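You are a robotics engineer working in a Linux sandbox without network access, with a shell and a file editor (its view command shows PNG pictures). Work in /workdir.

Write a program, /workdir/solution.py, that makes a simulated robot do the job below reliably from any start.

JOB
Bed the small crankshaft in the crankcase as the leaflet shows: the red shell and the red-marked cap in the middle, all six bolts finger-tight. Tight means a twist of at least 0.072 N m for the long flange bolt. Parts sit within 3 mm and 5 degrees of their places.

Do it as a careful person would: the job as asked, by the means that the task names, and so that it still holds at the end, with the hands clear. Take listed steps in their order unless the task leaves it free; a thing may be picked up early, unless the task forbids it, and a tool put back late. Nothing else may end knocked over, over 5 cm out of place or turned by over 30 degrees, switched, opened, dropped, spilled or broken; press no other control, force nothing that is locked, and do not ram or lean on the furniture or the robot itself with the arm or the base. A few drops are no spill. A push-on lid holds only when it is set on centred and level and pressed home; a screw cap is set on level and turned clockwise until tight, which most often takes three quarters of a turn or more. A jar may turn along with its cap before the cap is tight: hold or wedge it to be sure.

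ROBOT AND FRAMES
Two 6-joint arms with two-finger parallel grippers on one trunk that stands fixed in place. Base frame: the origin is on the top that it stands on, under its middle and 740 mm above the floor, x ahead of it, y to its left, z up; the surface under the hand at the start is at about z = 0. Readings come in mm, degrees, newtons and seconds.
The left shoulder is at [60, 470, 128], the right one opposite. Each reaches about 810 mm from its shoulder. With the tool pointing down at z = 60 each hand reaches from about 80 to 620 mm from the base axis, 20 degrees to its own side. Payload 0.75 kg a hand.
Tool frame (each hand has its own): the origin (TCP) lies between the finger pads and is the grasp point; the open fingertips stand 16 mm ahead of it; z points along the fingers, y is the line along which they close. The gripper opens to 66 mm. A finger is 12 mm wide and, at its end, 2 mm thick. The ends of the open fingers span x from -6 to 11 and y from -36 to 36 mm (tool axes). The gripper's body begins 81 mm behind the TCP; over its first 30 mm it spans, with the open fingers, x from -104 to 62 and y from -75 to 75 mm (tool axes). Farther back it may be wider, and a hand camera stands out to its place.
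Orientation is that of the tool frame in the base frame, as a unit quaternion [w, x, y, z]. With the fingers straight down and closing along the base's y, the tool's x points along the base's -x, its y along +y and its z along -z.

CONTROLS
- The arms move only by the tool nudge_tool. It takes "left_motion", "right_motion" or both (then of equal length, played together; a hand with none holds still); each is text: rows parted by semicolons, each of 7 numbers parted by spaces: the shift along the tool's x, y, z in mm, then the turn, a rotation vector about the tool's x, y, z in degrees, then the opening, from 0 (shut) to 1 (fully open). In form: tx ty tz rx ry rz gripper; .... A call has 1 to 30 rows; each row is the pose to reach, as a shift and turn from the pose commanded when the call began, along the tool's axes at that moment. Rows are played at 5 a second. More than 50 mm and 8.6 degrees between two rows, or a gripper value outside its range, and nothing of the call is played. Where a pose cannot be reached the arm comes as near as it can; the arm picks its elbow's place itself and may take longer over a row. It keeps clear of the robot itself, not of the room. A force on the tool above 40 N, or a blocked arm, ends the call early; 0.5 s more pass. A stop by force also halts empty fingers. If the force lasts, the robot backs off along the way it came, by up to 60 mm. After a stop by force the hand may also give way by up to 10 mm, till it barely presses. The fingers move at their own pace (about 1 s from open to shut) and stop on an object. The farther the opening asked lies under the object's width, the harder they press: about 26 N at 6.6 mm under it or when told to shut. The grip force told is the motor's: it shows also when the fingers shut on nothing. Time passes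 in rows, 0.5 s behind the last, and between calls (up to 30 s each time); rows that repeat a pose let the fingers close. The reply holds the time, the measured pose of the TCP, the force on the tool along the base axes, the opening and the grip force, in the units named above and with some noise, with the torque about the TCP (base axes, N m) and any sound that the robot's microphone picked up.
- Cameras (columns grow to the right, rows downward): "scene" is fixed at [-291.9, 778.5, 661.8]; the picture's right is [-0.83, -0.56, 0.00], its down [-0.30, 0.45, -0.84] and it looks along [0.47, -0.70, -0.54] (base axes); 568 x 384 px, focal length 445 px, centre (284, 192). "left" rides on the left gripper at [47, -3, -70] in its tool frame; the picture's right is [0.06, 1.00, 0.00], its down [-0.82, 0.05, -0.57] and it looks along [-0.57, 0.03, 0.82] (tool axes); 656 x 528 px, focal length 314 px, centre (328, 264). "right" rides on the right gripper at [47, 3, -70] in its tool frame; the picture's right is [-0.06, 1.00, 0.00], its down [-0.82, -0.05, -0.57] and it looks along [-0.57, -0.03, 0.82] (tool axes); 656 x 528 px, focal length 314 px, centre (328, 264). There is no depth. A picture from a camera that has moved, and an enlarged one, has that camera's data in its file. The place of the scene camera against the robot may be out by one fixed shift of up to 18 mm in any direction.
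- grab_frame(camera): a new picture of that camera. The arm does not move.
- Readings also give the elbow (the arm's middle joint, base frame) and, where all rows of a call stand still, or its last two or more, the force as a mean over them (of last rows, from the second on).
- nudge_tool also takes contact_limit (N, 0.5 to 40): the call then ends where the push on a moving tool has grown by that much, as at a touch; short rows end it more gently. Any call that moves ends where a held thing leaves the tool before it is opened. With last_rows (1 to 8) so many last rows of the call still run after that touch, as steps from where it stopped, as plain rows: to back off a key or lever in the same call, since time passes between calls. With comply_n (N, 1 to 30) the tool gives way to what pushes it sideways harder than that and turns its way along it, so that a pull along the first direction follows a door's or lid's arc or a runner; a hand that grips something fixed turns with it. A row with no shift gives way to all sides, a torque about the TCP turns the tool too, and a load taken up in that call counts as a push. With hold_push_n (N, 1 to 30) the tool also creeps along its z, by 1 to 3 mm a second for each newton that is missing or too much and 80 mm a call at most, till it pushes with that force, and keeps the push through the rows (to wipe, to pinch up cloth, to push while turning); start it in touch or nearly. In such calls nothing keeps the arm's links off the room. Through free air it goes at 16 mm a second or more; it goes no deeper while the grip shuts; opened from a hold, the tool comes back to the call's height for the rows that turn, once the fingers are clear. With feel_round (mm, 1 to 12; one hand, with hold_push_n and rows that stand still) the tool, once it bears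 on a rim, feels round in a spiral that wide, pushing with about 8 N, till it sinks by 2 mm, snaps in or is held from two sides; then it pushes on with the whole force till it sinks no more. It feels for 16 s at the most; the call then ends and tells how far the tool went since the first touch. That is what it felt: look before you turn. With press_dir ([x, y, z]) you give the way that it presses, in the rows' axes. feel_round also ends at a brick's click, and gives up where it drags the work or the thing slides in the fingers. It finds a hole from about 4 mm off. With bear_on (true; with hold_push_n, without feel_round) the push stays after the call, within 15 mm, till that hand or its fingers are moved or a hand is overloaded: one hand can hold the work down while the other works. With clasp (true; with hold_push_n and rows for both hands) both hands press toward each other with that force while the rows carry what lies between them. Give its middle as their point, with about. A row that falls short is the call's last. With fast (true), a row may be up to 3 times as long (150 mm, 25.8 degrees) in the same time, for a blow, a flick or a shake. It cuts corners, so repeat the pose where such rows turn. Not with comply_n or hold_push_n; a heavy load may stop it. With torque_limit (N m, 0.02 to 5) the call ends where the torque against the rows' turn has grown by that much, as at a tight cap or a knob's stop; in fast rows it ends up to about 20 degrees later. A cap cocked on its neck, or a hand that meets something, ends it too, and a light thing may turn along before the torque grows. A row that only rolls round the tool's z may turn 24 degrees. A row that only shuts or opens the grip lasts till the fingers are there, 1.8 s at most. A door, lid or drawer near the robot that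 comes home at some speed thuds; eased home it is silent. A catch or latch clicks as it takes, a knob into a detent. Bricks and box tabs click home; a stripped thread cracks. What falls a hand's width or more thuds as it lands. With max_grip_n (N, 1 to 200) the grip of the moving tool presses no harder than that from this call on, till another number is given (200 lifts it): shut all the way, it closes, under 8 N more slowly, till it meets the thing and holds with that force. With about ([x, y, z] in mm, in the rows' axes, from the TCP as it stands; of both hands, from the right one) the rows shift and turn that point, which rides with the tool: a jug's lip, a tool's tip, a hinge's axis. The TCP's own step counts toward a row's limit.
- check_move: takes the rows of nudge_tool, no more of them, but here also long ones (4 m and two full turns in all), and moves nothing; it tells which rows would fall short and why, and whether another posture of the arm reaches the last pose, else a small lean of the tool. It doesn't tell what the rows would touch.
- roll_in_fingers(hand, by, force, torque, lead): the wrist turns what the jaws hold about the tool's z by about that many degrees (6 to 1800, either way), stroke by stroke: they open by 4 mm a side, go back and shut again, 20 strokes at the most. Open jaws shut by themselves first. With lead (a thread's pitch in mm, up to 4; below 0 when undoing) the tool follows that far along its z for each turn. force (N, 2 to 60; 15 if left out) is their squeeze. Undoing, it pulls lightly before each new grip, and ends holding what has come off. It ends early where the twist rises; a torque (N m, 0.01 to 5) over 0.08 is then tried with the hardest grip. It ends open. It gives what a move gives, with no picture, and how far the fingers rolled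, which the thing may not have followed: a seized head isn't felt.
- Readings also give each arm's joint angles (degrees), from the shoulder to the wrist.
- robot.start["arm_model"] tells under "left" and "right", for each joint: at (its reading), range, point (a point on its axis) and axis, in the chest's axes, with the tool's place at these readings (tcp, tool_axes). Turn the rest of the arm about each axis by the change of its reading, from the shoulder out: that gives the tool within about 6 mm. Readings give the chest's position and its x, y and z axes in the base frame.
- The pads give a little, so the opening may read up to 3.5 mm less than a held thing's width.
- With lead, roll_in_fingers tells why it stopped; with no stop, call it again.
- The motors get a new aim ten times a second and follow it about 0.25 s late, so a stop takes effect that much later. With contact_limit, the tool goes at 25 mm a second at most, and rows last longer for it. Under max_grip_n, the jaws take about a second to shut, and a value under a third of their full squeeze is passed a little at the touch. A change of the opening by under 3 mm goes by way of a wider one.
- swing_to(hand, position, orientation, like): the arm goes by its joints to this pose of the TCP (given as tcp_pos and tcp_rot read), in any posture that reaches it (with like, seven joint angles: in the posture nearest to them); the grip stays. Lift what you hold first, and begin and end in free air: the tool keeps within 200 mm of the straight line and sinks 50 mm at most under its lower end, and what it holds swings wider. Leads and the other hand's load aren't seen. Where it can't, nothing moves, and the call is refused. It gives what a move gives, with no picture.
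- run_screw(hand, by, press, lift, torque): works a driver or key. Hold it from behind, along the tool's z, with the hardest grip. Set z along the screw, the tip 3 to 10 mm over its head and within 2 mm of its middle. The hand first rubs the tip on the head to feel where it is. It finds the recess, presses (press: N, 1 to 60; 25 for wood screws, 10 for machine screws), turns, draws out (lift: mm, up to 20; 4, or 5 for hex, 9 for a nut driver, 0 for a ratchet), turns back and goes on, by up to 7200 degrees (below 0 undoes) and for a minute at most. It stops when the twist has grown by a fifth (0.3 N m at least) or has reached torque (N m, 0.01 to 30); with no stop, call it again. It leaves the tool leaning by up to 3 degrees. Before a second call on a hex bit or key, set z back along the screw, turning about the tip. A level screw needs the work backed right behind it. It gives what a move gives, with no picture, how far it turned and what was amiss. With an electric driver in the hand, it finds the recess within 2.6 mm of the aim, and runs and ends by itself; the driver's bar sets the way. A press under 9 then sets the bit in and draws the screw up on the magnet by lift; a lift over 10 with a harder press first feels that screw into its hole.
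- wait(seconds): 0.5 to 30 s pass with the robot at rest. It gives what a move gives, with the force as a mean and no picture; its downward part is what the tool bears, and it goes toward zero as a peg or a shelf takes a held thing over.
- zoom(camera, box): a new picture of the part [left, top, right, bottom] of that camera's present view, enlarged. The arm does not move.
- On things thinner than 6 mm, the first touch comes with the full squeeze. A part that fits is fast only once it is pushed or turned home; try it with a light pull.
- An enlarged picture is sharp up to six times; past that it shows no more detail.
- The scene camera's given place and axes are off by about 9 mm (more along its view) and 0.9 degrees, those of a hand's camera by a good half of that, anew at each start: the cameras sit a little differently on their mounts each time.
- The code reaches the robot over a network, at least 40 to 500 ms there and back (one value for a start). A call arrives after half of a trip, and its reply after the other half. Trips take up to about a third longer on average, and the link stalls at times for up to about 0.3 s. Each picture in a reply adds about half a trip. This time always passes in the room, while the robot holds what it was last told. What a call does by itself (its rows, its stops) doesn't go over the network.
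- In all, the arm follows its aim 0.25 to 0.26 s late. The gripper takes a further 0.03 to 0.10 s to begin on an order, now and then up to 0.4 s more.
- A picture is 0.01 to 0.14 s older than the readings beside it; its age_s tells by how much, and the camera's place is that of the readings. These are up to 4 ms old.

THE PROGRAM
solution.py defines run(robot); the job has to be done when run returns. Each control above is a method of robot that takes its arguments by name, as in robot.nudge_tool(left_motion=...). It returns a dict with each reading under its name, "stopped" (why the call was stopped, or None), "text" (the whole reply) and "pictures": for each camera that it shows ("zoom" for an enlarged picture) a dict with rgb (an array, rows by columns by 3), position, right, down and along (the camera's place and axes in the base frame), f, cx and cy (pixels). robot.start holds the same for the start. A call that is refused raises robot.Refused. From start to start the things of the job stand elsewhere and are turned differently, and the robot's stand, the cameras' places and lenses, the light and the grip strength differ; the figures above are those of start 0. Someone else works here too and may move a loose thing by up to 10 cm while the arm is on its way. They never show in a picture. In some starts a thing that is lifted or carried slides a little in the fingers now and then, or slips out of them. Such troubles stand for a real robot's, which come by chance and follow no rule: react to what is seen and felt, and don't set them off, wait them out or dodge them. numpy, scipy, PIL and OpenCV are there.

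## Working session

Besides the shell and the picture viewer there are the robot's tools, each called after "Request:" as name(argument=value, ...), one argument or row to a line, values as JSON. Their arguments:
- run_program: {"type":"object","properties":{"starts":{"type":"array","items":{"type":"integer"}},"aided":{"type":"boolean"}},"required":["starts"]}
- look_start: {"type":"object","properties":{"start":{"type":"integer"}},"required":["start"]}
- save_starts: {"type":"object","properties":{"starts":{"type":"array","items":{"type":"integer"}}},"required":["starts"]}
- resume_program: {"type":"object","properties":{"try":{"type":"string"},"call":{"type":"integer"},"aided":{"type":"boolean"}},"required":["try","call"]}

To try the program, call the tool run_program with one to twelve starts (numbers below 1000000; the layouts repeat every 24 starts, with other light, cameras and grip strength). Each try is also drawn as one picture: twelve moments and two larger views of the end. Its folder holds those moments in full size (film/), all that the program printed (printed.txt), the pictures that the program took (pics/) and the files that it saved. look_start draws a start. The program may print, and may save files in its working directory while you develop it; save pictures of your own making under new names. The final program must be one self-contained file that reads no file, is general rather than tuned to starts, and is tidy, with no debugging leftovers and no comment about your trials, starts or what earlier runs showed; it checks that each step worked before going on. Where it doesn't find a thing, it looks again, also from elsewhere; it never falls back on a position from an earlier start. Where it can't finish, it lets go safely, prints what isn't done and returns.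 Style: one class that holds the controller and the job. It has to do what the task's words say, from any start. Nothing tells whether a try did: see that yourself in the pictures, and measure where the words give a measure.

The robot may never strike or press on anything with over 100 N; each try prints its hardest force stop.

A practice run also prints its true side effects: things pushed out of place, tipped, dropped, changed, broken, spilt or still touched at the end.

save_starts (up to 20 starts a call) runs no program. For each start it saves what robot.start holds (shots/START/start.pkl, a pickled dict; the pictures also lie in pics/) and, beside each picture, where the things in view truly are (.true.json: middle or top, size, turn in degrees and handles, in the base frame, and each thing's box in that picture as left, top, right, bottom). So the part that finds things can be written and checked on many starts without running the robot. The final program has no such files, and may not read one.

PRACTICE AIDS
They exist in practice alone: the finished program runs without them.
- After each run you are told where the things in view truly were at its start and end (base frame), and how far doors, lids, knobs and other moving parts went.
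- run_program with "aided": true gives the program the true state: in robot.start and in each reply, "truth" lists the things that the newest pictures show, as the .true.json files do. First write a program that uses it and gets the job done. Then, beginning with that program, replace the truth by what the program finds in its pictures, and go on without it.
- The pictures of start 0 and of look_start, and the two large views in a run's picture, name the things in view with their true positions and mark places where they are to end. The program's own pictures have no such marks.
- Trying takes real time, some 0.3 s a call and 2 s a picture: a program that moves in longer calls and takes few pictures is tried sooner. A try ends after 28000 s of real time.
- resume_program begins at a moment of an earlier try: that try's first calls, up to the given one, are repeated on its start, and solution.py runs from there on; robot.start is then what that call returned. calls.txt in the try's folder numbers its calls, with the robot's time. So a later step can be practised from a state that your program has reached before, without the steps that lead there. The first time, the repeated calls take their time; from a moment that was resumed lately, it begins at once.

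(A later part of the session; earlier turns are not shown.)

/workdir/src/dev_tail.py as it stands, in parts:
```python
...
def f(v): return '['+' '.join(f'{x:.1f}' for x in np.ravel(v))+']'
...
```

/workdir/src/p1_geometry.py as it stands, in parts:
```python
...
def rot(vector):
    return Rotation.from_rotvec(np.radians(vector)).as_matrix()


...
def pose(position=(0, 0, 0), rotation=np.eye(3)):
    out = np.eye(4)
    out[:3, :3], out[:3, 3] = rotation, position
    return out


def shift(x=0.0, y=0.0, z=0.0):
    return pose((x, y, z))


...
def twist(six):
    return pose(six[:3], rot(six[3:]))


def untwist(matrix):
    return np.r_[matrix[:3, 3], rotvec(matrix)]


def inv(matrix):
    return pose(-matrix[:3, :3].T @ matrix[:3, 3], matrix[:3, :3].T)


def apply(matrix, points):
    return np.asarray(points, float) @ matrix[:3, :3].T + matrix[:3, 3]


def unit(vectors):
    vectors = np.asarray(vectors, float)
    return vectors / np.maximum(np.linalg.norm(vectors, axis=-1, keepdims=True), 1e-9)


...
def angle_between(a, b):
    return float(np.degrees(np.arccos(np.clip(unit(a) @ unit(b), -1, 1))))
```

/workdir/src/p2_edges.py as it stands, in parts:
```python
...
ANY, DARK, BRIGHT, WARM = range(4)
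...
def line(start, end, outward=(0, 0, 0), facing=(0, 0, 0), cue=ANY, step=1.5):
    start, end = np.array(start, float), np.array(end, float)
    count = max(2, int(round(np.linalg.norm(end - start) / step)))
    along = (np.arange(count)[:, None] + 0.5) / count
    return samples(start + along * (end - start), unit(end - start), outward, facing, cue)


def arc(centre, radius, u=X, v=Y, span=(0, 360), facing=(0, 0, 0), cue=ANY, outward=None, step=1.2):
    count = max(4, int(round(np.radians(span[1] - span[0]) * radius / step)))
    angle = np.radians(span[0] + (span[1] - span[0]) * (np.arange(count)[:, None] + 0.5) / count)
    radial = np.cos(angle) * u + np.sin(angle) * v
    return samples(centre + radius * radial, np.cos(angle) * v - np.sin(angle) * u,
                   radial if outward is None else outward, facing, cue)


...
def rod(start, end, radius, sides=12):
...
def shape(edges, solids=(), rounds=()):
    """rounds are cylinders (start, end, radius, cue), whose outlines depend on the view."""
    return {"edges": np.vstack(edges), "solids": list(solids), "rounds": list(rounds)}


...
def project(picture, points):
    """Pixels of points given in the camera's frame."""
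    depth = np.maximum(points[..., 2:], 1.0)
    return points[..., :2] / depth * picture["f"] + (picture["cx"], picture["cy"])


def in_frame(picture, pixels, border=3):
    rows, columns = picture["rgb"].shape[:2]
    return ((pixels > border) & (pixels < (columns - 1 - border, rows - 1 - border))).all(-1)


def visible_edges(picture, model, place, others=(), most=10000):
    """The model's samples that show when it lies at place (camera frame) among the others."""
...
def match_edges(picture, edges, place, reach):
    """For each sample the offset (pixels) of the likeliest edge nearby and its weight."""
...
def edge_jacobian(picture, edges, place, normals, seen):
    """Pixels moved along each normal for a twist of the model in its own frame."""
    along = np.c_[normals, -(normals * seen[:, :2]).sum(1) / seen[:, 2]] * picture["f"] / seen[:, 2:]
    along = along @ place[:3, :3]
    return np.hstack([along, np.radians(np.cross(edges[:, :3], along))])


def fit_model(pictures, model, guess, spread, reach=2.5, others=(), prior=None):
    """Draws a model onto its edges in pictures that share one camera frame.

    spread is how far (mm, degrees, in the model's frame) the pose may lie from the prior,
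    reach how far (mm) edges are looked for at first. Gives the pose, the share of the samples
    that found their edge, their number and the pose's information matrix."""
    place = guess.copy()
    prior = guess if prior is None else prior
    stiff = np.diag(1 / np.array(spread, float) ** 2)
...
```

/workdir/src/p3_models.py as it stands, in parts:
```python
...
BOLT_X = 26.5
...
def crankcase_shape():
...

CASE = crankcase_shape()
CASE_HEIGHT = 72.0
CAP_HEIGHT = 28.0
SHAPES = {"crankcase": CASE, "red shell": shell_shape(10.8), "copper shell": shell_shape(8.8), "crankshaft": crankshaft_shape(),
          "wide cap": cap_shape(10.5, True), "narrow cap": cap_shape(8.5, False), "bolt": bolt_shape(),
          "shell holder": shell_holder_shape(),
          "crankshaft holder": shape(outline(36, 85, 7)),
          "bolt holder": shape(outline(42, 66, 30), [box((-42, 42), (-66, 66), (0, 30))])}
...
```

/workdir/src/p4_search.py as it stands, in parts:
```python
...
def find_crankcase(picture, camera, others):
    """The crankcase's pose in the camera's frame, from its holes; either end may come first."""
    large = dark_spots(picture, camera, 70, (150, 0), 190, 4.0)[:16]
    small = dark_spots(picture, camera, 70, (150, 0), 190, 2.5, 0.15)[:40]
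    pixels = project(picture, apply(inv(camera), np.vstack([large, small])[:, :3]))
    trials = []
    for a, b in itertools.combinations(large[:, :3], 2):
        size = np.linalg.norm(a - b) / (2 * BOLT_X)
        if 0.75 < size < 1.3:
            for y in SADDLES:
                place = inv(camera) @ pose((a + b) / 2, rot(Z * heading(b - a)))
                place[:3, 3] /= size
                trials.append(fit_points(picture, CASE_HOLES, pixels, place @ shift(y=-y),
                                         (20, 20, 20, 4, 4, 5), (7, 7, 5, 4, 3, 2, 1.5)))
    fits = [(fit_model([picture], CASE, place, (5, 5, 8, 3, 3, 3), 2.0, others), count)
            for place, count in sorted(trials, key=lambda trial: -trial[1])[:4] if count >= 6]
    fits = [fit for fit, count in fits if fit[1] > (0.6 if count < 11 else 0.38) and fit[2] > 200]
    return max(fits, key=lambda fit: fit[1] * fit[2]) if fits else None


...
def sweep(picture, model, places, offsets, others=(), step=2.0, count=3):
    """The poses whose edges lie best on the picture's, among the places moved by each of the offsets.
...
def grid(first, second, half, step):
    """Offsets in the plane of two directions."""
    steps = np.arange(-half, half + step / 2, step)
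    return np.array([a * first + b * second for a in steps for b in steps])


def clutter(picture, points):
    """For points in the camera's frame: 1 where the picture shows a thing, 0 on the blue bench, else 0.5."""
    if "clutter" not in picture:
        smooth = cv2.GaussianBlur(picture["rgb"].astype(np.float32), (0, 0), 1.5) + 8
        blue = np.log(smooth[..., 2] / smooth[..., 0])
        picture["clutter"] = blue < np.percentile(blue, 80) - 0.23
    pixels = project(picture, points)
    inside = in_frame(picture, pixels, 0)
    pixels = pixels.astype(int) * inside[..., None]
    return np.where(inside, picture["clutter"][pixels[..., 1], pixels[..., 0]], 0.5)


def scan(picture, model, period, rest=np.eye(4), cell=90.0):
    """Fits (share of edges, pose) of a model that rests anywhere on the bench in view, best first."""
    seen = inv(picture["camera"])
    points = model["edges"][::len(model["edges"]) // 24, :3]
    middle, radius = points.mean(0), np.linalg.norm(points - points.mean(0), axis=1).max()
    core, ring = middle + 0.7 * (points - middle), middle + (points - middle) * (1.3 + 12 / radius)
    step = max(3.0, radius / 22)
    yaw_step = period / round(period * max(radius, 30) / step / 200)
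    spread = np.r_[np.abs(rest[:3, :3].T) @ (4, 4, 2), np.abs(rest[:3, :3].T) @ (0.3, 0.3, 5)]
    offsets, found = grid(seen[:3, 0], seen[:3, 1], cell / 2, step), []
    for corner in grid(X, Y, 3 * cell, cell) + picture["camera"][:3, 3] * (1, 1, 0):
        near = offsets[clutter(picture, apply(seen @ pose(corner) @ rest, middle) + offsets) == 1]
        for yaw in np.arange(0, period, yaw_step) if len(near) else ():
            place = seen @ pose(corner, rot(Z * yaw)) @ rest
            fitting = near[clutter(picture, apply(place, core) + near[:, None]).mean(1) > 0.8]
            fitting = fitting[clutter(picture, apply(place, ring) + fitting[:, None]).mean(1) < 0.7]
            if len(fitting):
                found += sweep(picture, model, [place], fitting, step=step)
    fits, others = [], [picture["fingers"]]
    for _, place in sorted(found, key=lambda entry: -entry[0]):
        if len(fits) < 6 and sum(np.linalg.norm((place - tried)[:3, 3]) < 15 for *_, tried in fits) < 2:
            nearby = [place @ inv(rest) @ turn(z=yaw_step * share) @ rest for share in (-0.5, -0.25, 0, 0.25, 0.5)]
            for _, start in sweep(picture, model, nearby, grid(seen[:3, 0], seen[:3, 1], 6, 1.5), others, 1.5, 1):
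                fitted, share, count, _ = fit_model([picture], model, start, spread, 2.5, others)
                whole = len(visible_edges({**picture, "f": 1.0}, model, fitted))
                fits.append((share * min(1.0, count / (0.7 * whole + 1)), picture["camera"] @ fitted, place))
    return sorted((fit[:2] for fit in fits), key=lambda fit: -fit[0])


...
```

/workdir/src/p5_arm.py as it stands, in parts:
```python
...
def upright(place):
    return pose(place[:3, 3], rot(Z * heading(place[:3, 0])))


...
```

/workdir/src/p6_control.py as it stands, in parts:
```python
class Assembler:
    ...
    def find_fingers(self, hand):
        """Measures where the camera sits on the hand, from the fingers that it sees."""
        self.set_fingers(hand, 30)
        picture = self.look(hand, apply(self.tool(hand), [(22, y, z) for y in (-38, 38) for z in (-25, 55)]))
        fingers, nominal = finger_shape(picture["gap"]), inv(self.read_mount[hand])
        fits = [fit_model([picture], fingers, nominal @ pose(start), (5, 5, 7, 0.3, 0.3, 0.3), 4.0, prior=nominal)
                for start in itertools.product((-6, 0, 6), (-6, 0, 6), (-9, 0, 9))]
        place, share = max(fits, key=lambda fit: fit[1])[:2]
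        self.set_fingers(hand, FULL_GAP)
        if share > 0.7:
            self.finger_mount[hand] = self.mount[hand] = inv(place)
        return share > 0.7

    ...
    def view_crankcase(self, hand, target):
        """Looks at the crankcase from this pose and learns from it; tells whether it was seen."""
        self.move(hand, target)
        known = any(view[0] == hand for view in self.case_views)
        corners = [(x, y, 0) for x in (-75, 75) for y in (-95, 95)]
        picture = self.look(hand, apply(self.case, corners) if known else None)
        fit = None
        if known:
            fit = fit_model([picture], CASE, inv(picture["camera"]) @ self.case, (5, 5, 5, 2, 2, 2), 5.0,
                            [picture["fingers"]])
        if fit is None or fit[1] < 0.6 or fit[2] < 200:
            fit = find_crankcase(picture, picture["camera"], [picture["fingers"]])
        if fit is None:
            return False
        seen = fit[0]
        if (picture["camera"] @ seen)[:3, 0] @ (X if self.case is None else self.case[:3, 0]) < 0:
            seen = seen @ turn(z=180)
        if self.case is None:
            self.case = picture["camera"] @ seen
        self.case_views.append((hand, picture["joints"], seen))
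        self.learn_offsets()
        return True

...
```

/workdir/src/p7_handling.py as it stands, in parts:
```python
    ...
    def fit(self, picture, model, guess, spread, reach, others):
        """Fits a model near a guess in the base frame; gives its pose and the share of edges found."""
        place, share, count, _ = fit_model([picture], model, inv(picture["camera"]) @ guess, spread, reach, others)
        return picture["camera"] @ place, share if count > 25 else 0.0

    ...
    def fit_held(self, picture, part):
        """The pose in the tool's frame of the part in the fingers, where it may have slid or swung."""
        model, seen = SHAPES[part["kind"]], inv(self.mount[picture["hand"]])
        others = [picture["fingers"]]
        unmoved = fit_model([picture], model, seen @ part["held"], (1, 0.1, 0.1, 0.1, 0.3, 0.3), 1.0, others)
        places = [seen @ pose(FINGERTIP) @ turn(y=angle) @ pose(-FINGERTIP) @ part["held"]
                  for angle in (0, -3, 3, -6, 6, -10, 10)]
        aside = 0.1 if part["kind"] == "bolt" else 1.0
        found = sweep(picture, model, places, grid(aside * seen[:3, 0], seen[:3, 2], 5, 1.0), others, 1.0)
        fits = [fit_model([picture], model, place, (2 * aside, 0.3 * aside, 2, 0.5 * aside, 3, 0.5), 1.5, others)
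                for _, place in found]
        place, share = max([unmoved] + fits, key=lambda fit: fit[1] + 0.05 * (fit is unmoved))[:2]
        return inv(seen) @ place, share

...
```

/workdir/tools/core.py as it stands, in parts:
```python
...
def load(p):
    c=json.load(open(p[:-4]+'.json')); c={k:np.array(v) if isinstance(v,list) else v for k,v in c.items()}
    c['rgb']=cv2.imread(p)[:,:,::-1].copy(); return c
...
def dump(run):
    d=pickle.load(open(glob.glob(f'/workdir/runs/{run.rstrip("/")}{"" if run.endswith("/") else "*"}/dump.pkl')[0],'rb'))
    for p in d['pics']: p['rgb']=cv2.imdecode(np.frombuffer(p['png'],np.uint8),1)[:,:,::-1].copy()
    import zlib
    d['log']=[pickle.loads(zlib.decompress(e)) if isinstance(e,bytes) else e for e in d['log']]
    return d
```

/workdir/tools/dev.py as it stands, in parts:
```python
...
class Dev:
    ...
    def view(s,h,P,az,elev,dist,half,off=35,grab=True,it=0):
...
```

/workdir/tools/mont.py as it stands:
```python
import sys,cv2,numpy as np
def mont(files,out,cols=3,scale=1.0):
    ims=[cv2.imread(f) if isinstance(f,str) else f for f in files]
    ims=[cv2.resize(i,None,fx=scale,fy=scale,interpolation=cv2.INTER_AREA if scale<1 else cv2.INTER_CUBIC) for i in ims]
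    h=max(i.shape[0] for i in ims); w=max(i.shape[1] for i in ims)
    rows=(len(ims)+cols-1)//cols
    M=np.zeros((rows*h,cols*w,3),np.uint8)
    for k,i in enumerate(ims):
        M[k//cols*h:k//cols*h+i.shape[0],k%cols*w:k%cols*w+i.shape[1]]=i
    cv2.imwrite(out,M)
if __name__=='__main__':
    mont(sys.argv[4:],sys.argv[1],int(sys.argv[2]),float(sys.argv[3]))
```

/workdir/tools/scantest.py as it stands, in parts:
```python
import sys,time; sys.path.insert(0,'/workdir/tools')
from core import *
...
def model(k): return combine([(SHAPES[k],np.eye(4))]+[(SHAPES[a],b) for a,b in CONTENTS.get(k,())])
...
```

View /workdir/view/a.png

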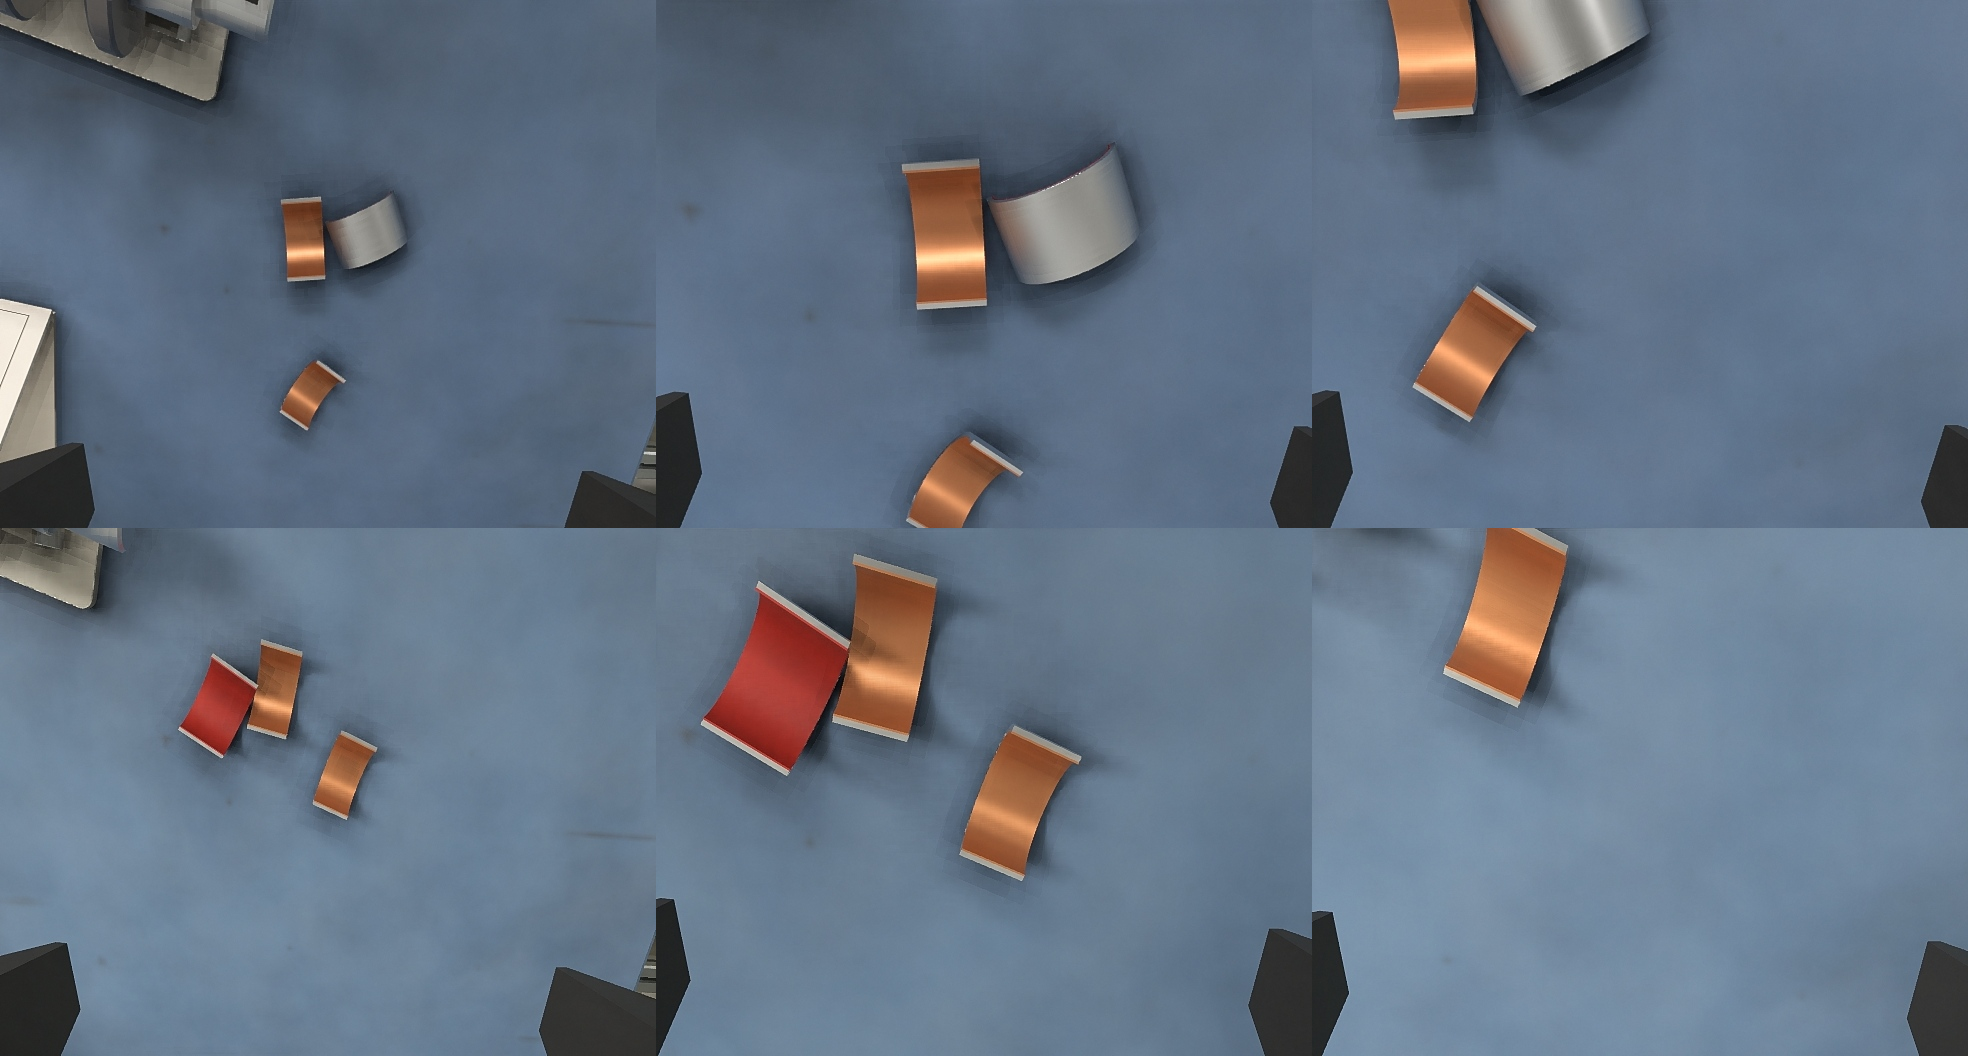

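```bash
cd /workdir && python3 - <<'E'
p='src/p2_edges.py'; s=open(p).read()
a=s.index('def fit_model(')
s=s[:a]+'''def fit_model(views, model, guess, spread, reach=2.5, prior=None):
    """Draws a model onto its edges in views: pairs of a picture and what hides things in it.

    Poses are in the first camera's frame. spread is how far (mm, degrees, in the model's frame) the
    pose may lie from the prior, reach how far (mm) edges are looked for at first. Gives the pose, the
    share of the samples that found their edge and their number."""
    place = guess.copy()
    prior = guess if prior is None else prior
    stiff = np.diag(1 / np.array(spread, float) ** 2)
    frames = [inv(picture["camera"]) @ views[0][0]["camera"] for picture, _ in views]
    for stage in np.geomspace(reach, min(reach, 0.5), 4):
        shown = [visible_edges(picture, model, frame @ place, others) for (picture, others), frame in zip(views, frames)]
        count = sum(len(edges) for edges in shown)
        if min(len(edges) for edges in shown) < 12:
            return place, 0.0, count
        for _ in range(3):
            rows = []
            for (picture, _), frame, edges in zip(views, frames, shown):
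                scale = picture["f"] / np.median(apply(frame @ place, edges[:, :3])[:, 2])
                pixels = max(stage * scale, 2.0)
                offset, worth, normals, seen = match_edges(picture, edges, frame @ place, pixels)
                rows.append(np.c_[edge_jacobian(picture, edges, frame @ place, normals, seen), offset, worth,
                                  np.full((len(edges), 3), (pixels, np.hypot(0.25 * scale, 0.7), 0.3 * scale + 0.4))])
            rows = np.vstack(rows)
            jacobian, (offset, worth, pixels, noise, tolerance) = rows[:, :6], rows[:, 6:].T
            step = np.zeros(6)
            for _ in range(4):
                miss = offset - jacobian @ step
                weight = worth / (1 + (miss / (0.4 * pixels)) ** 2) ** 2 / noise ** 2
                step = np.linalg.solve(jacobian.T @ (jacobian * weight[:, None]) + stiff,
                                       jacobian.T @ (weight * offset) - stiff @ untwist(inv(prior) @ place))
            place = place @ twist(step)
            share = float(np.mean((worth > 0) & (np.abs(offset - jacobian @ step) < tolerance)))
    return place, share, count
'''
open(p,'w').write(s)
def sub(p,pairs):
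    s=open(p).read()
    for a,b in pairs:
        assert s.count(a)==1,(p,a,s.count(a))
        s=s.replace(a,b)
    open(p,'w').write(s)
open('tools/sub.py','w').write('''def sub(p,*pairs):
    p='/workdir/'+p; s=open(p).read()
    for a,b in zip(pairs[::2],pairs[1::2]):
        assert s.count(a)==1,(p,a,s.count(a))
        s=s.replace(a,b)
    open(p,'w').write(s)
''')
sub('src/p4_search.py',[('fit_model([picture], CASE, place, (5, 5, 8, 3, 3, 3), 2.0, others)','fit_model([(picture, others)], CASE, place, (5, 5, 8, 3, 3, 3), 2.0)'),
('fitted, share, count, _ = fit_model([picture], model, start, spread, 2.5, others)','fitted, share, count = fit_model([(picture, others)], model, start, spread, 2.5)')])
sub('src/p6_control.py',[('fit_model([picture], fingers, nominal @ pose(start), (5, 5, 7, 0.3, 0.3, 0.3), 4.0, prior=nominal)','fit_model([(picture, ())], fingers, nominal @ pose(start), (5, 5, 7, 0.3, 0.3, 0.3), 4.0, nominal)'),
('''fit_model([picture], CASE, inv(picture["camera"]) @ self.case, (5, 5, 5, 2, 2, 2), 5.0,
                            [picture["fingers"]])''','''fit_model([(picture, [picture["fingers"]])], CASE, inv(picture["camera"]) @ self.case,
                            (5, 5, 5, 2, 2, 2), 5.0)''')])
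sub('src/p7_handling.py',[('place, share, count, _ = fit_model([picture], model, inv(picture["camera"]) @ guess, spread, reach, others)','place, share, count = fit_model([(picture, others)], model, inv(picture["camera"]) @ guess, spread, reach)'),
('fit_model([picture], model, seen @ part["held"], (1, 0.1, 0.1, 0.1, 0.3, 0.3), 1.0, others)','fit_model([(picture, others)], model, seen @ part["held"], (1, 0.1, 0.1, 0.1, 0.3, 0.3), 1.0)'),
('fit_model([picture], model, place, (2 * aside, 0.3 * aside, 2, 0.5 * aside, 3, 0.5), 1.5, others)','fit_model([(picture, others)], model, place, (2 * aside, 0.3 * aside, 2, 0.5 * aside, 3, 0.5), 1.5)')])
E
grep -n "fit_model(" src/*.py | cut -c1-150
cat > /tmp/a.py <<'E'
import sys; sys.path.insert(0,'tools')
from core import *
ims=[]
for run,sel in(('035_start35/',-2),('035_start35/',None),('035_start45/',None),('030_start3/',None)):
    d=dump(run); ns={'035_start35/':419,'035_start45/':331,'030_start3/':190}[run]
    ps=[p for p in d['pics'] if p['n']>ns][:2]; print(run,[p['n'] for p in ps])
    if sel is None: ims+=[p['rgb'][:,:,::-1] for p in ps]
ims+=[ims[0]*0]*(6-len(ims))
cv2.imwrite('view/a.png',np.vstack([np.hstack(ims[0:6:2]),np.hstack(ims[1:6:2])]))
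E
rm -f view/a.png; python3 /tmp/a.py
```

```text
src/p2_edges.py:154:def fit_model(views, model, guess, spread, reach=2.5, prior=None):
src/p4_search.py:63:    fits = [(fit_model([(picture, others)], CASE, place, (5, 5, 8, 3, 3, 3), 2.0), count)
src/p4_search.py:148:                fitted, share, count = fit_model([(picture, others)], model, start, spread, 2.5)
src/p6_control.py:204:        fits = [fit_model([(picture, ())], fingers, nominal @ pose(start), (5, 5, 7, 0.3, 0.3, 0.3), 4.0, nominal)
src/p6_control.py:239:            fit = fit_model([(picture, [picture["fingers"]])], CASE, inv(picture["camera"]) @ self.case,
src/p7_handling.py:44:        place, share, count = fit_model([(picture, others)], model, inv(picture["camera"]) @ guess, spread, reach)
src/p7_handling.py:67:        unmoved = fit_model([(picture, others)], model, seen @ part["held"], (1, 0.1, 0.1, 0.1, 0.3, 0.3), 1.0)
src/p7_handling.py:72:        fits = [fit_model([(picture, others)], model, place, (2 * aside, 0.3 * aside, 2, 0.5 * aside, 3, 0.5), 1.5)
035_start35/ [422, 426]
035_start35/ [422, 426]
035_start45/ [334, 337]
030_start3/ []
```

View /workdir/view/a.png

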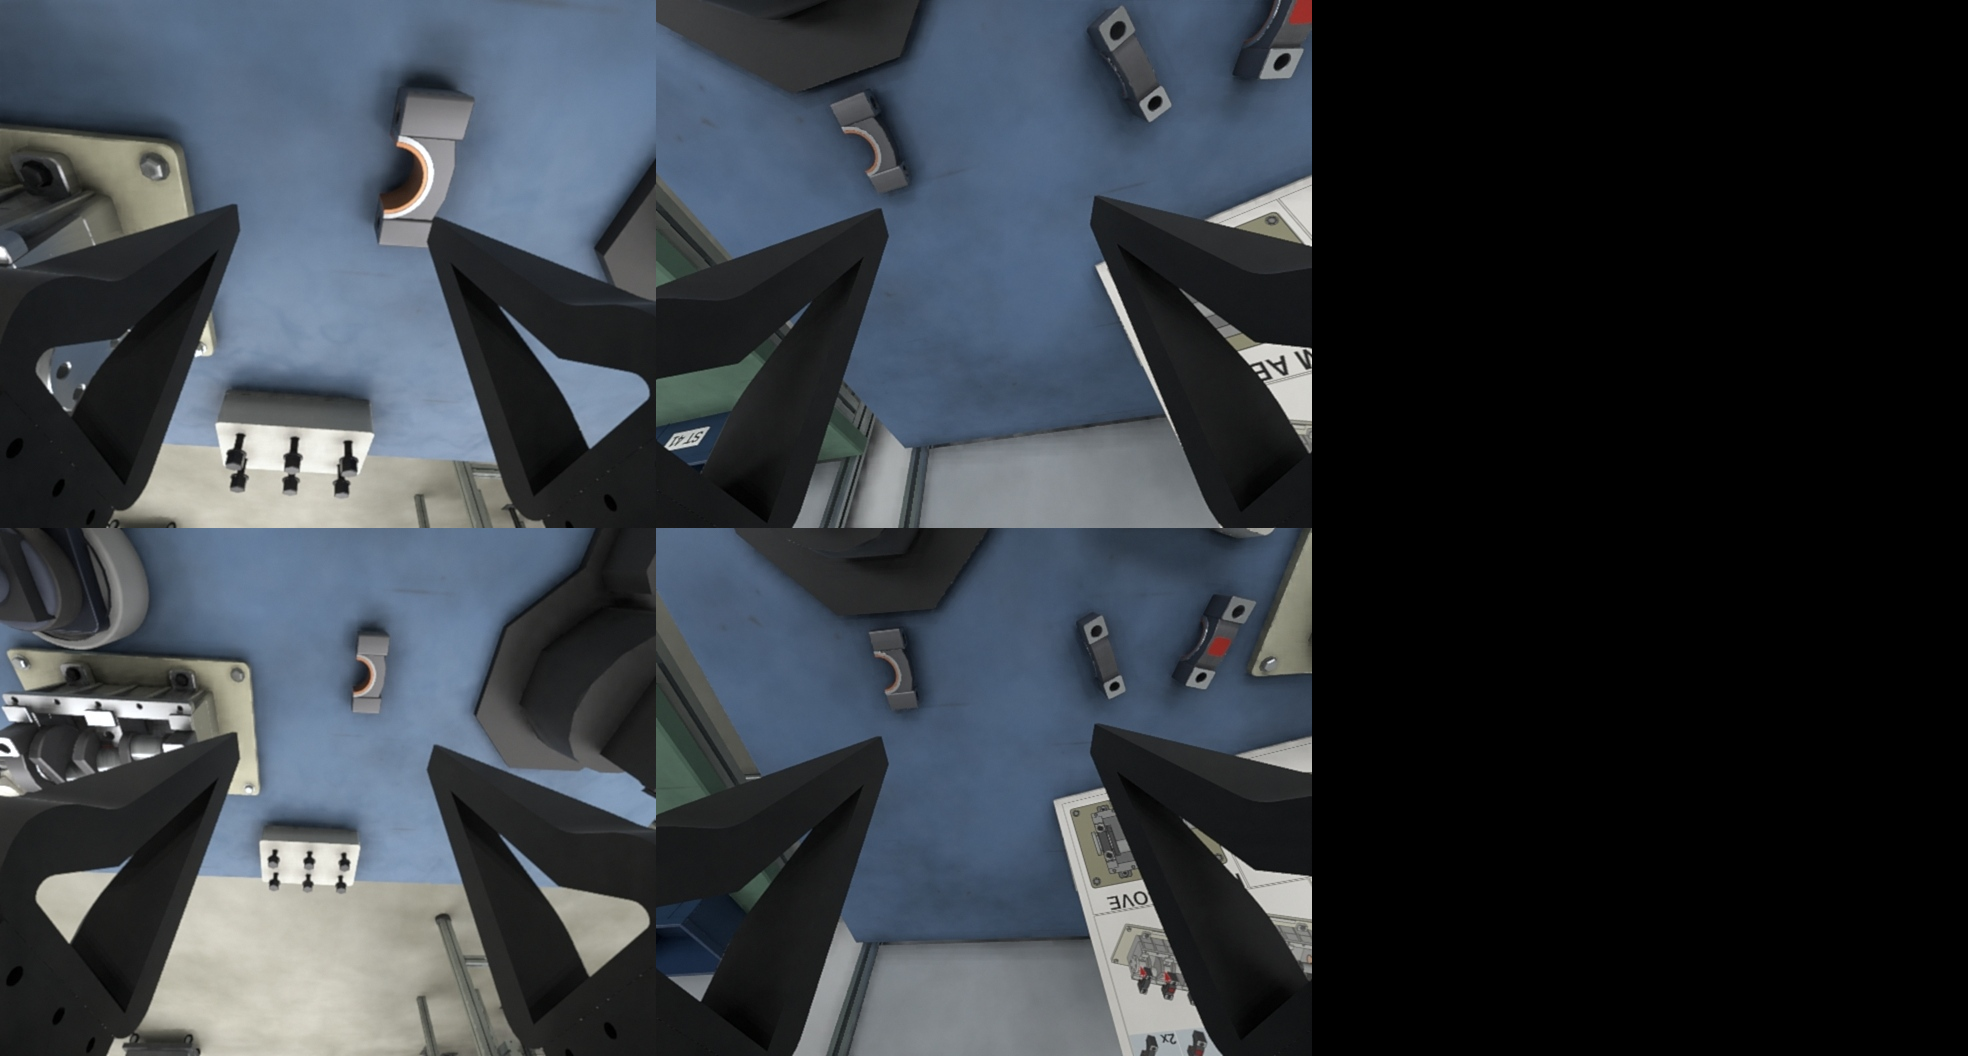

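```bash
cd /workdir && python3 - <<'E'
import sys; sys.path.insert(0,'tools')
from sub import sub
sub('src/p3_models.py','''CASE = crankcase_shape()
''','''def fallen_shape(kind):
    """A part's model with the edges that show only when it does not stand upright."""
    family, half, extra = kind.split()[-1], HALF_WIDTHS.get(kind), []
    for s, t in itertools.product((-1, 1), repeat=2):
        if family == "shell":
            extra += [arc((0, t * half, 0), 17, s * X, -Z, (3, 90))]
        if family == "cap":
            extra += [line((s * x, t * half, 2), (s * x, t * half, 26), facing=t * Y) for x in (36, 18.7)]
            extra += [arc((0, t * half, 0), 16.6, s * X, Z, (5, 90), t * Y, WARM),
                      line((s * 16, t * half, 0), (s * 34, t * half, 0), facing=-Z),
                      line((s * 36, 0, 0), (s * 36, t * (half - 1), 0), facing=-Z),
                      arc((s * BOLT_X, 0, 0), 4.5, X, t * Y, (0, 180), -Z, DARK)]
    rounds = [(-14 * Z, -1 * Z, 4.0, DARK)] * (family == "bolt")
    return shape([SHAPES[kind]["edges"]] + extra, SHAPES[kind]["solids"], SHAPES[kind]["rounds"] + rounds)


def resting(up, height):
    """The pose of a part that lies with this direction of its own pointing up."""
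    axis = np.cross(up, Z)
    return pose(height * Z, rot((unit(axis) if axis.any() else Y) * angle_between(up, Z)))


def rests(kind):
    """The ways in which a part can lie, each with the turn after which it looks the same."""
    half = HALF_WIDTHS.get(kind)
    ways = {"cap": ((Z, 0, 180), (Y, half, 360), (-Z, 28.3, 180), (X, 36, 360)),
            "shell": ((Z, 17, 180), (-Z, 0, 180), (Y, half, 360)),
            "bolt": ((X + 0.11 * Z, 8.3, 360), (Y + 0.11 * Z, 8.3, 360), (-Z, 10.4, 60)),
            "crankshaft": ((Z, 26, 360),)}[kind.split()[-1]]
    return [(resting(up, height), period) for up, height, period in ways]


CASE = crankcase_shape()
''','''CAP_HEIGHT = 28.0
''','''CAP_HEIGHT = 28.0
HALF_WIDTHS = {"red shell": 10.8, "copper shell": 8.8, "wide cap": 10.5, "narrow cap": 8.5}
''')
E
cat > tools/falltest.py <<'E'
import sys,time; sys.path.insert(0,'tools')
from core import *
def cases():
    out=[]
    for s,k in((2,'bolt'),(5,'bolt'),(6,'bolt'),(13,'bolt'),(15,'bolt'),(17,'bolt'),(16,'wide cap'),(16,'bolt'),(2,'narrow cap')):
        d=dump(f'036_start{s}/'); out.append((s,k,[p for p in d['pics'] if p.get('tag') and p['tag'][0]==k][-2:][::-1],d))
    for s,k,n in((35,'wide cap',419),(45,'narrow cap',331)):
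        d=dump(f'035_start{s}/'); out.append((s,k,[p for p in d['pics'] if p['n']>n][:2][::-1],d))
    d=dump('037_start42/'); ps=[p for p in d['pics'] if p.get('tag')]
    out+=[(42,'red shell',ps[:2],d),(42,'copper shell',ps[:2],d)]
    for c in out:
        for p in c[2]:
            for k in('tone','maps','clutter'): p.pop(k,None)
    return [c[:3]+(c[3]['state']['things'],) for c in out]
import os
if not os.path.exists('/tmp/fall.pkl'): pickle.dump(cases(),open('/tmp/fall.pkl','wb'))
C=pickle.load(open('/tmp/fall.pkl','rb'))
if __name__=='__main__':
  for s,k,ps,things in C:
    p=ps[0]; t=time.time(); m=fallen_shape(k); F=[]
    for i,(rest,period) in enumerate(rests(k)):
        for h in(2,30) if k=='bolt' else (3,):
            F+=[(sh,P,i,h) for sh,P in scan(p,m,period,shift(z=h)@rest)]
    F.sort(key=lambda f:-f[0])
    print(s,k,round(time.time()-t,1),[(round(sh,2),i,h,P[:3,3].round().astype(int).tolist()) for sh,P,i,h in F[:6]])
E
python3 tools/falltest.py
```

```text
2 bolt 3.8 [(0.42, 1, 2, [75, -117, 10]), (0.38, 2, 30, [170, -189, 40]), (0.35, 2, 30, [170, -191, 40]), (0.31, 1, 30, [87, -309, 38]), (0.31, 1, 30, [87, -309, 38]), (0.31, 2, 2, [187, -184, 12])]
5 bolt 3.3 [(0.3, 0, 30, [-30, -304, 38]), (0.27, 2, 2, [98, -373, 13]), (0.27, 1, 30, [18, -197, 37]), (0.26, 1, 2, [30, -195, 10]), (0.26, 1, 30, [23, -200, 38]), (0.26, 1, 2, [25, -193, 10])]
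6 bolt 3.4 [(0.47, 1, 30, [137, -117, 38]), (0.29, 0, 30, [161, -208, 39]), (0.24, 0, 30, [175, -259, 38]), (0.24, 1, 30, [89, -213, 39]), (0.22, 0, 30, [82, -210, 39]), (0.22, 0, 2, [106, -214, 11])]
13 bolt 3.0 [(0.75, 2, 30, [217, -29, 40]), (0.64, 0, 30, [40, 1, 38]), (0.55, 1, 30, [40, 0, 38]), (0.53, 1, 2, [43, 5, 11]), (0.5, 0, 2, [43, 2, 11]), (0.42, 2, 30, [212, -76, 41])]
15 bolt 3.7 [(0.32, 1, 2, [267, -209, 11]), (0.31, 0, 30, [154, -298, 38]), (0.29, 0, 2, [164, -247, 11]), (0.29, 2, 30, [89, -133, 40]), (0.28, 0, 2, [266, -207, 12]), (0.28, 2, 2, [98, -119, 12])]
17 bolt 3.8 [(0.73, 2, 2, [52, -128, 12]), (0.72, 2, 2, [52, -128, 12]), (0.57, 2, 2, [87, -44, 12]), (0.54, 2, 30, [75, -58, 40]), (0.5, 2, 30, [75, -58, 40]), (0.46, 1, 2, [85, -58, 10])]
16 wide cap 2.4 [(0.59, 0, 3, [106, 147, 0]), (0.59, 0, 3, [106, 147, 0]), (0.45, 2, 3, [106, 147, 28]), (0.45, 2, 3, [106, 147, 28]), (0.42, 2, 3, [68, 101, 32]), (0.37, 0, 3, [163, 273, 0])]
16 bolt 4.3 [(0.64, 1, 2, [206, 73, 10]), (0.58, 0, 2, [205, 72, 10]), (0.49, 0, 30, [206, 84, 38]), (0.45, 1, 30, [206, 84, 38]), (0.44, 0, 2, [234, 158, 10]), (0.41, 1, 2, [230, 161, 10])]
2 narrow cap 1.1 [(0.7, 1, 3, [272, -365, 7]), (0.7, 1, 3, [272, -365, 7]), (0.55, 2, 3, [169, -288, 30]), (0.44, 1, 3, [358, -256, 12]), (0.39, 3, 3, [347, -276, 38]), (0.39, 3, 3, [347, -276, 38])]
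35 wide cap 4.8 [(0.37, 2, 3, [69, -37, 32]), (0.35, 2, 3, [72, 101, 32]), (0.34, 3, 3, [157, 497, 39]), (0.32, 0, 3, [73, 101, 2]), (0.32, 3, 3, [27, -29, 39]), (0.32, 2, 3, [73, -40, 31])]
45 narrow cap 3.9 [(0.61, 2, 3, [207, -279, 29]), (0.6, 3, 3, [381, -283, 39]), (0.6, 3, 3, [381, -283, 39]), (0.59, 1, 3, [415, -273, 11]), (0.53, 0, 3, [207, -279, 2]), (0.51, 2, 3, [412, -294, 31])]
42 red shell 0.7 [(0.88, 1, 3, [236, 352, 2]), (0.71, 1, 3, [310, 431, 0]), (0.7, 0, 3, [306, 434, 18]), (0.62, 0, 3, [379, 442, 18]), (0.62, 0, 3, [379, 442, 18]), (0.57, 0, 3, [244, 382, 20])]
42 copper shell 0.7 [(0.99, 0, 3, [306, 432, 19]), (0.88, 0, 3, [378, 441, 19]), (0.87, 0, 3, [378, 441, 19]), (0.83, 1, 3, [308, 433, 1]), (0.72, 1, 3, [245, 378, 4]), (0.39, 2, 3, [240, 383, 12])]
```

```bash
cd /workdir && python3 - <<'E'
import sys; sys.path.insert(0,'tools')
from sub import sub
sub('src/p3_models.py','''    rounds = [(-14 * Z, -1 * Z, 4.0, DARK)] * (family == "bolt")
    return shape([SHAPES[kind]["edges"]] + extra, SHAPES[kind]["solids"], SHAPES[kind]["rounds"] + rounds)
''','''    rounds = [(-14 * Z, -1 * Z, 4.0, DARK)] * (family == "bolt")
    core = {"shell": arc(0 * Z, 16, X, -Z, (0, 180), step=5)[:, :3],
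            "cap": [(x, 0, z) for x in (-30, -22, 22, 30) for z in (6, 22)] + [(x, 0, 21) for x in (-12, 0, 12)],
            "bolt": np.arange(-35, 8, 4)[:, None] * Z,
            "crankshaft": np.arange(-80, 100, 15)[:, None] * Y}[family]
    return {**shape([SHAPES[kind]["edges"]] + extra, SHAPES[kind]["solids"], SHAPES[kind]["rounds"] + rounds),
            "core": np.array(core, float), "dark": family == "bolt"}
''')
sub('src/p4_search.py','''def clutter(picture, points):
    """For points in the camera's frame: 1 where the picture shows a thing, 0 on the blue bench, else 0.5."""
    if "clutter" not in picture:
        smooth = cv2.GaussianBlur(picture["rgb"].astype(np.float32), (0, 0), 1.5) + 8
        blue = np.log(smooth[..., 2] / smooth[..., 0])
        picture["clutter"] = blue < np.percentile(blue, 80) - 0.23
    pixels = project(picture, points)
    inside = in_frame(picture, pixels, 0)
    pixels = pixels.astype(int) * inside[..., None]
    return np.where(inside, picture["clutter"][pixels[..., 1], pixels[..., 0]], 0.5)
''','''def clutter(picture, points, dark=False):
    """For points in the camera's frame: 1 on a thing (or a dark one), 0 on the blue bench, 0.5 out of view."""
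    if "clutter" not in picture:
        smooth = cv2.GaussianBlur(picture["rgb"].astype(np.float32), (0, 0), 1.5) + 8
        blue = np.log(smooth[..., 2] / smooth[..., 0])
        bench = blue > np.percentile(blue, 80) - 0.23
        picture["clutter"] = ~bench, smooth[..., 2] < 0.6 * np.median(smooth[bench][:, 2])
    pixels = project(picture, points)
    inside = in_frame(picture, pixels, 0)
    pixels = pixels.astype(int) * inside[..., None]
    return np.where(inside, picture["clutter"][int(dark)][pixels[..., 1], pixels[..., 0]], 0.5)
''','''    seen = inv(picture["camera"])
    points = model["edges"][::len(model["edges"]) // 24, :3]
    middle, radius = points.mean(0), np.linalg.norm(points - points.mean(0), axis=1).max()
    core, ring = middle + 0.7 * (points - middle), middle + (points - middle) * (1.3 + 12 / radius)
''','''    seen, dark = inv(picture["camera"]), model.get("dark", False)
    points = apply(rest, model["edges"][::len(model["edges"]) // 24, :3])
    middle, radius = points.mean(0), np.linalg.norm(points - points.mean(0), axis=1).max()
    core = apply(rest, model["core"]) if "core" in model else middle + 0.7 * (points - middle)
    ring = middle + (points - middle) * (1.3 + 12 / radius)
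''','''        near = offsets[clutter(picture, apply(seen @ pose(corner) @ rest, middle) + offsets) == 1]
        for yaw in np.arange(0, period, yaw_step) if len(near) else ():
            place = seen @ pose(corner, rot(Z * yaw)) @ rest
            fitting = near[clutter(picture, apply(place, core) + near[:, None]).mean(1) > 0.8]
            fitting = fitting[clutter(picture, apply(place, ring) + fitting[:, None]).mean(1) < 0.7]
            if len(fitting):
                found += sweep(picture, model, [place], fitting, step=step)
''','''        near = offsets[clutter(picture, apply(seen, corner + heart) + offsets, dark) == 1]
        for yaw in np.arange(0, period, yaw_step) if len(near) else ():
            place = seen @ pose(corner, rot(Z * yaw)) @ pose(-heart * (1, 1, 0))
            fitting = near[clutter(picture, apply(place, core) + near[:, None], dark).mean(1) > 0.8]
            fitting = fitting[clutter(picture, apply(place, ring) + fitting[:, None], dark).mean(1) < 0.7]
            if len(fitting):
                found += sweep(picture, model, [place @ rest], fitting, step=step)
''','''    step = max(3.0, radius / 22)
''','''    heart = core[np.linalg.norm(core - middle, axis=1).argmin()] if "core" in model else middle
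    step = max(3.0, radius / 22)
''','''    for corner in grid(X, Y, 3 * cell, cell) + picture["camera"][:3, 3] * (1, 1, 0):
        near = offsets[clutter(picture, apply(seen, corner + heart)''','''    for corner in grid(X, Y, 3 * cell, cell) + picture["camera"][:3, 3] * (1, 1, 0):
        near = offsets[clutter(picture, apply(seen, corner + heart * Z)''')
E
python3 tools/falltest.py
```

```text
2 bolt 3.7 [(0.69, 1, 2, [76, -149, 10]), (0.62, 0, 2, [77, -149, 10]), (0.58, 2, 30, [21, -222, 41]), (0.58, 2, 30, [21, -222, 41]), (0.57, 0, 30, [67, -157, 39]), (0.51, 1, 30, [68, -158, 38])]
5 bolt 3.0 [(0.67, 2, 30, [-26, -287, 40]), (0.64, 1, 2, [7, -275, 11]), (0.64, 2, 30, [-26, -287, 40]), (0.63, 0, 30, [2, -273, 36]), (0.63, 0, 2, [7, -275, 11]), (0.61, 1, 30, [2, -273, 36])]
6 bolt 2.0 [(0.7, 2, 30, [23, -244, 39]), (0.69, 2, 30, [23, -244, 39]), (0.68, 2, 30, [39, -200, 40]), (0.65, 2, 30, [39, -200, 40]), (0.59, 1, 2, [149, -281, 10]), (0.47, 0, 2, [-26, -248, 9])]
13 bolt 1.8 [(0.5, 0, 2, [43, 2, 11]), (0.49, 1, 30, [185, -143, 38]), (0.47, 0, 2, [202, -145, 8]), (0.44, 1, 2, [43, -1, 11]), (0.42, 2, 30, [71, -93, 40]), (0.42, 2, 30, [71, -93, 40])]
15 bolt 2.2 [(0.64, 2, 30, [101, -243, 40]), (0.63, 2, 30, [101, -243, 40]), (0.58, 0, 2, [136, -230, 10]), (0.56, 1, 30, [129, -230, 38]), (0.52, 0, 30, [129, -230, 37]), (0.51, 1, 2, [137, -227, 10])]
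17 bolt 1.9 [(0.72, 2, 2, [52, -128, 12]), (0.72, 2, 2, [52, -128, 12]), (0.5, 0, 30, [81, -60, 39]), (0.43, 2, 30, [6, -264, 40]), (0.42, 2, 30, [6, -264, 40]), (0.41, 0, 30, [73, -96, 38])]
16 wide cap 2.2 [(0.59, 0, 3, [106, 147, 0]), (0.59, 0, 3, [106, 147, 0]), (0.45, 2, 3, [106, 147, 28]), (0.42, 2, 3, [68, 101, 32]), (0.38, 3, 3, [95, 140, 39]), (0.37, 0, 3, [163, 273, 0])]
16 bolt 1.7 [(0.66, 2, 30, [248, 174, 39]), (0.65, 2, 30, [248, 174, 39]), (0.55, 0, 30, [335, 290, 38]), (0.55, 0, 30, [335, 290, 38]), (0.54, 1, 30, [335, 290, 38]), (0.54, 1, 30, [335, 290, 38])]
2 narrow cap 1.1 [(0.7, 1, 3, [272, -365, 7]), (0.7, 1, 3, [272, -365, 7]), (0.66, 0, 3, [170, -288, 2]), (0.49, 3, 3, [139, -431, 39]), (0.45, 3, 3, [139, -439, 39]), (0.45, 1, 3, [136, -476, 12])]
35 wide cap 4.2 [(0.73, 1, 3, [68, 234, 9]), (0.36, 3, 3, [23, 10, 39]), (0.35, 2, 3, [72, 101, 32]), (0.32, 0, 3, [73, 101, 2]), (0.32, 2, 3, [73, -40, 31]), (0.3, 1, 3, [28, -7, 13])]
45 narrow cap 2.6 [(0.62, 3, 3, [98, -401, 39]), (0.61, 2, 3, [207, -279, 29]), (0.6, 1, 3, [208, -485, 10]), (0.6, 1, 3, [414, -273, 11]), (0.59, 1, 3, [208, -485, 10]), (0.59, 3, 3, [381, -283, 39])]
42 red shell 0.7 [(0.85, 1, 3, [238, 359, 1]), (0.71, 1, 3, [310, 431, 0]), (0.7, 0, 3, [306, 434, 18]), (0.62, 0, 3, [379, 442, 18]), (0.62, 0, 3, [379, 442, 18]), (0.59, 1, 3, [243, 378, 1])]
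42 copper shell 0.6 [(0.99, 0, 3, [306, 432, 19]), (0.88, 0, 3, [378, 441, 19]), (0.87, 0, 3, [378, 441, 19]), (0.85, 1, 3, [310, 433, 0]), (0.53, 1, 3, [240, 364, 3]), (0.48, 1, 3, [244, 374, 4])]
```

```bash
cd /workdir && git mv src/p8_job.py src/p9_job.py 2>/dev/null || mv src/p8_job.py src/p9_job.py; python3 - <<'E'
import sys; sys.path.insert(0,'/workdir/tools')
from sub import sub
s=open('/workdir/src/p3_models.py').read()
a=s.index('def fallen_shape'); b=s.index('def resting')
s=s[:a]+'''def fallen_shape(kind):
    """A part's model for any way of lying; "core" are points inside it."""
    model, half, extra = SHAPES[kind], HALF_WIDTHS.get(kind), []
    if kind == "bolt":
        rounds = [(-38.5 * Z, -1 * Z, 4.0, DARK), (2 * Z, 9 * Z, 7.0, DARK)]
        edges = [arc(-39.4 * Z, 3.4, cue=DARK, outward=-Z, step=0.7), arc(10.2 * Z, 6.4, cue=DARK, outward=Z),
                 arc(0.4 * Z, 8.3, cue=DARK)]
        solids = [rod(start - Z, end + Z, radius) for start, end, radius, _ in rounds] + [rod(0 * Z, Z, 8.4, 20)]
        return {**shape(edges, solids, rounds), "core": np.arange(-35, 8, 4)[:, None] * Z, "dark": True}
    core = np.arange(-80, 100, 15)[:, None] * Y
    for s, t in itertools.product((-1, 1), repeat=2):
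        if "shell" in kind:
            core = arc(0 * Z, 16, X, -Z, (0, 180), step=5)[:, :3]
            extra += [arc((0, t * half, 0), 17, s * X, -Z, (3, 90))]
        if "cap" in kind:
            core = np.array([(x, 0, z) for x in (-30, -22, 22, 30) for z in (6, 22)] + [(x, 0, 21) for x in (-12, 0, 12)])
            extra += [line((s * x, t * half, 2), (s * x, t * half, 26), facing=t * Y) for x in (36, 18.7)]
            extra += [arc((0, t * half, 0), 16.6, s * X, Z, (5, 90), t * Y, WARM),
                      line((s * 16, t * half, 0), (s * 34, t * half, 0), facing=-Z),
                      line((s * 36, 0, 0), (s * 36, t * (half - 1), 0), facing=-Z),
                      arc((s * BOLT_X, 0, 0), 4.5, X, t * Y, (0, 180), -Z, DARK)]
    return {**shape([model["edges"]] + extra, model["solids"], model["rounds"]), "core": core}


'''+s[b:]
s=s.replace('((X + 0.11 * Z, 8.3, 360), (Y + 0.11 * Z, 8.3, 360), (-Z, 10.4, 60))','((X + 0.11 * Z, 8.3, 360), (-Z, 10.4, 10))')
open('/workdir/src/p3_models.py','w').write(s)
sub('src/p4_search.py','yaw_step = period / round(period * max(radius, 30) / step / 200)','yaw_step = period / max(1, round(period * max(radius, 30) / step / 200))')
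E
python3 tools/falltest.py | grep bolt
```

```text
2 bolt 1.9 [(0.65, 0, 2, [76, -149, 10]), (0.63, 0, 30, [65, -115, 39]), (0.63, 0, 2, [76, -149, 10]), (0.58, 0, 30, [67, -157, 39]), (0.51, 1, 30, [21, -222, 40]), (0.48, 0, 30, [66, -125, 39])]
5 bolt 1.6 [(0.68, 0, 2, [37, -126, 11]), (0.63, 0, 30, [1, -273, 37]), (0.63, 0, 30, [1, -273, 37]), (0.61, 0, 2, [7, -275, 10]), (0.61, 0, 2, [7, -275, 10]), (0.56, 1, 30, [-26, -287, 40])]
6 bolt 1.2 [(0.65, 1, 30, [23, -244, 39]), (0.6, 1, 30, [39, -200, 40]), (0.57, 0, 2, [150, -281, 10]), (0.5, 0, 2, [-26, -248, 10]), (0.48, 0, 2, [145, -310, 10]), (0.46, 1, 30, [106, -358, 41])]
13 bolt 1.3 [(0.46, 0, 2, [202, -145, 11]), (0.45, 0, 2, [202, -145, 11]), (0.42, 0, 30, [185, -144, 38]), (0.42, 1, 30, [66, -186, 40]), (0.42, 0, 30, [186, -144, 38]), (0.41, 1, 30, [71, -93, 40])]
15 bolt 1.8 [(0.74, 0, 2, [136, -230, 9]), (0.61, 0, 30, [128, -230, 39]), (0.61, 0, 30, [128, -230, 39]), (0.61, 0, 2, [154, -190, 7]), (0.61, 0, 2, [154, -190, 7]), (0.39, 1, 30, [101, -290, 40])]
17 bolt 1.2 [(0.61, 1, 2, [52, -128, 12]), (0.43, 1, 30, [5, -264, 40]), (0.43, 1, 30, [5, -264, 40]), (0.39, 0, 2, [-12, -390, 11]), (0.39, 1, 30, [41, -136, 39]), (0.31, 1, 2, [88, -63, 12])]
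16 bolt 1.2 [(0.6, 0, 2, [347, 298, 11]), (0.6, 0, 2, [347, 298, 11]), (0.54, 1, 30, [248, 174, 39]), (0.54, 1, 30, [248, 174, 39]), (0.45, 0, 30, [337, 291, 35]), (0.42, 1, 2, [336, 294, 13])]
```

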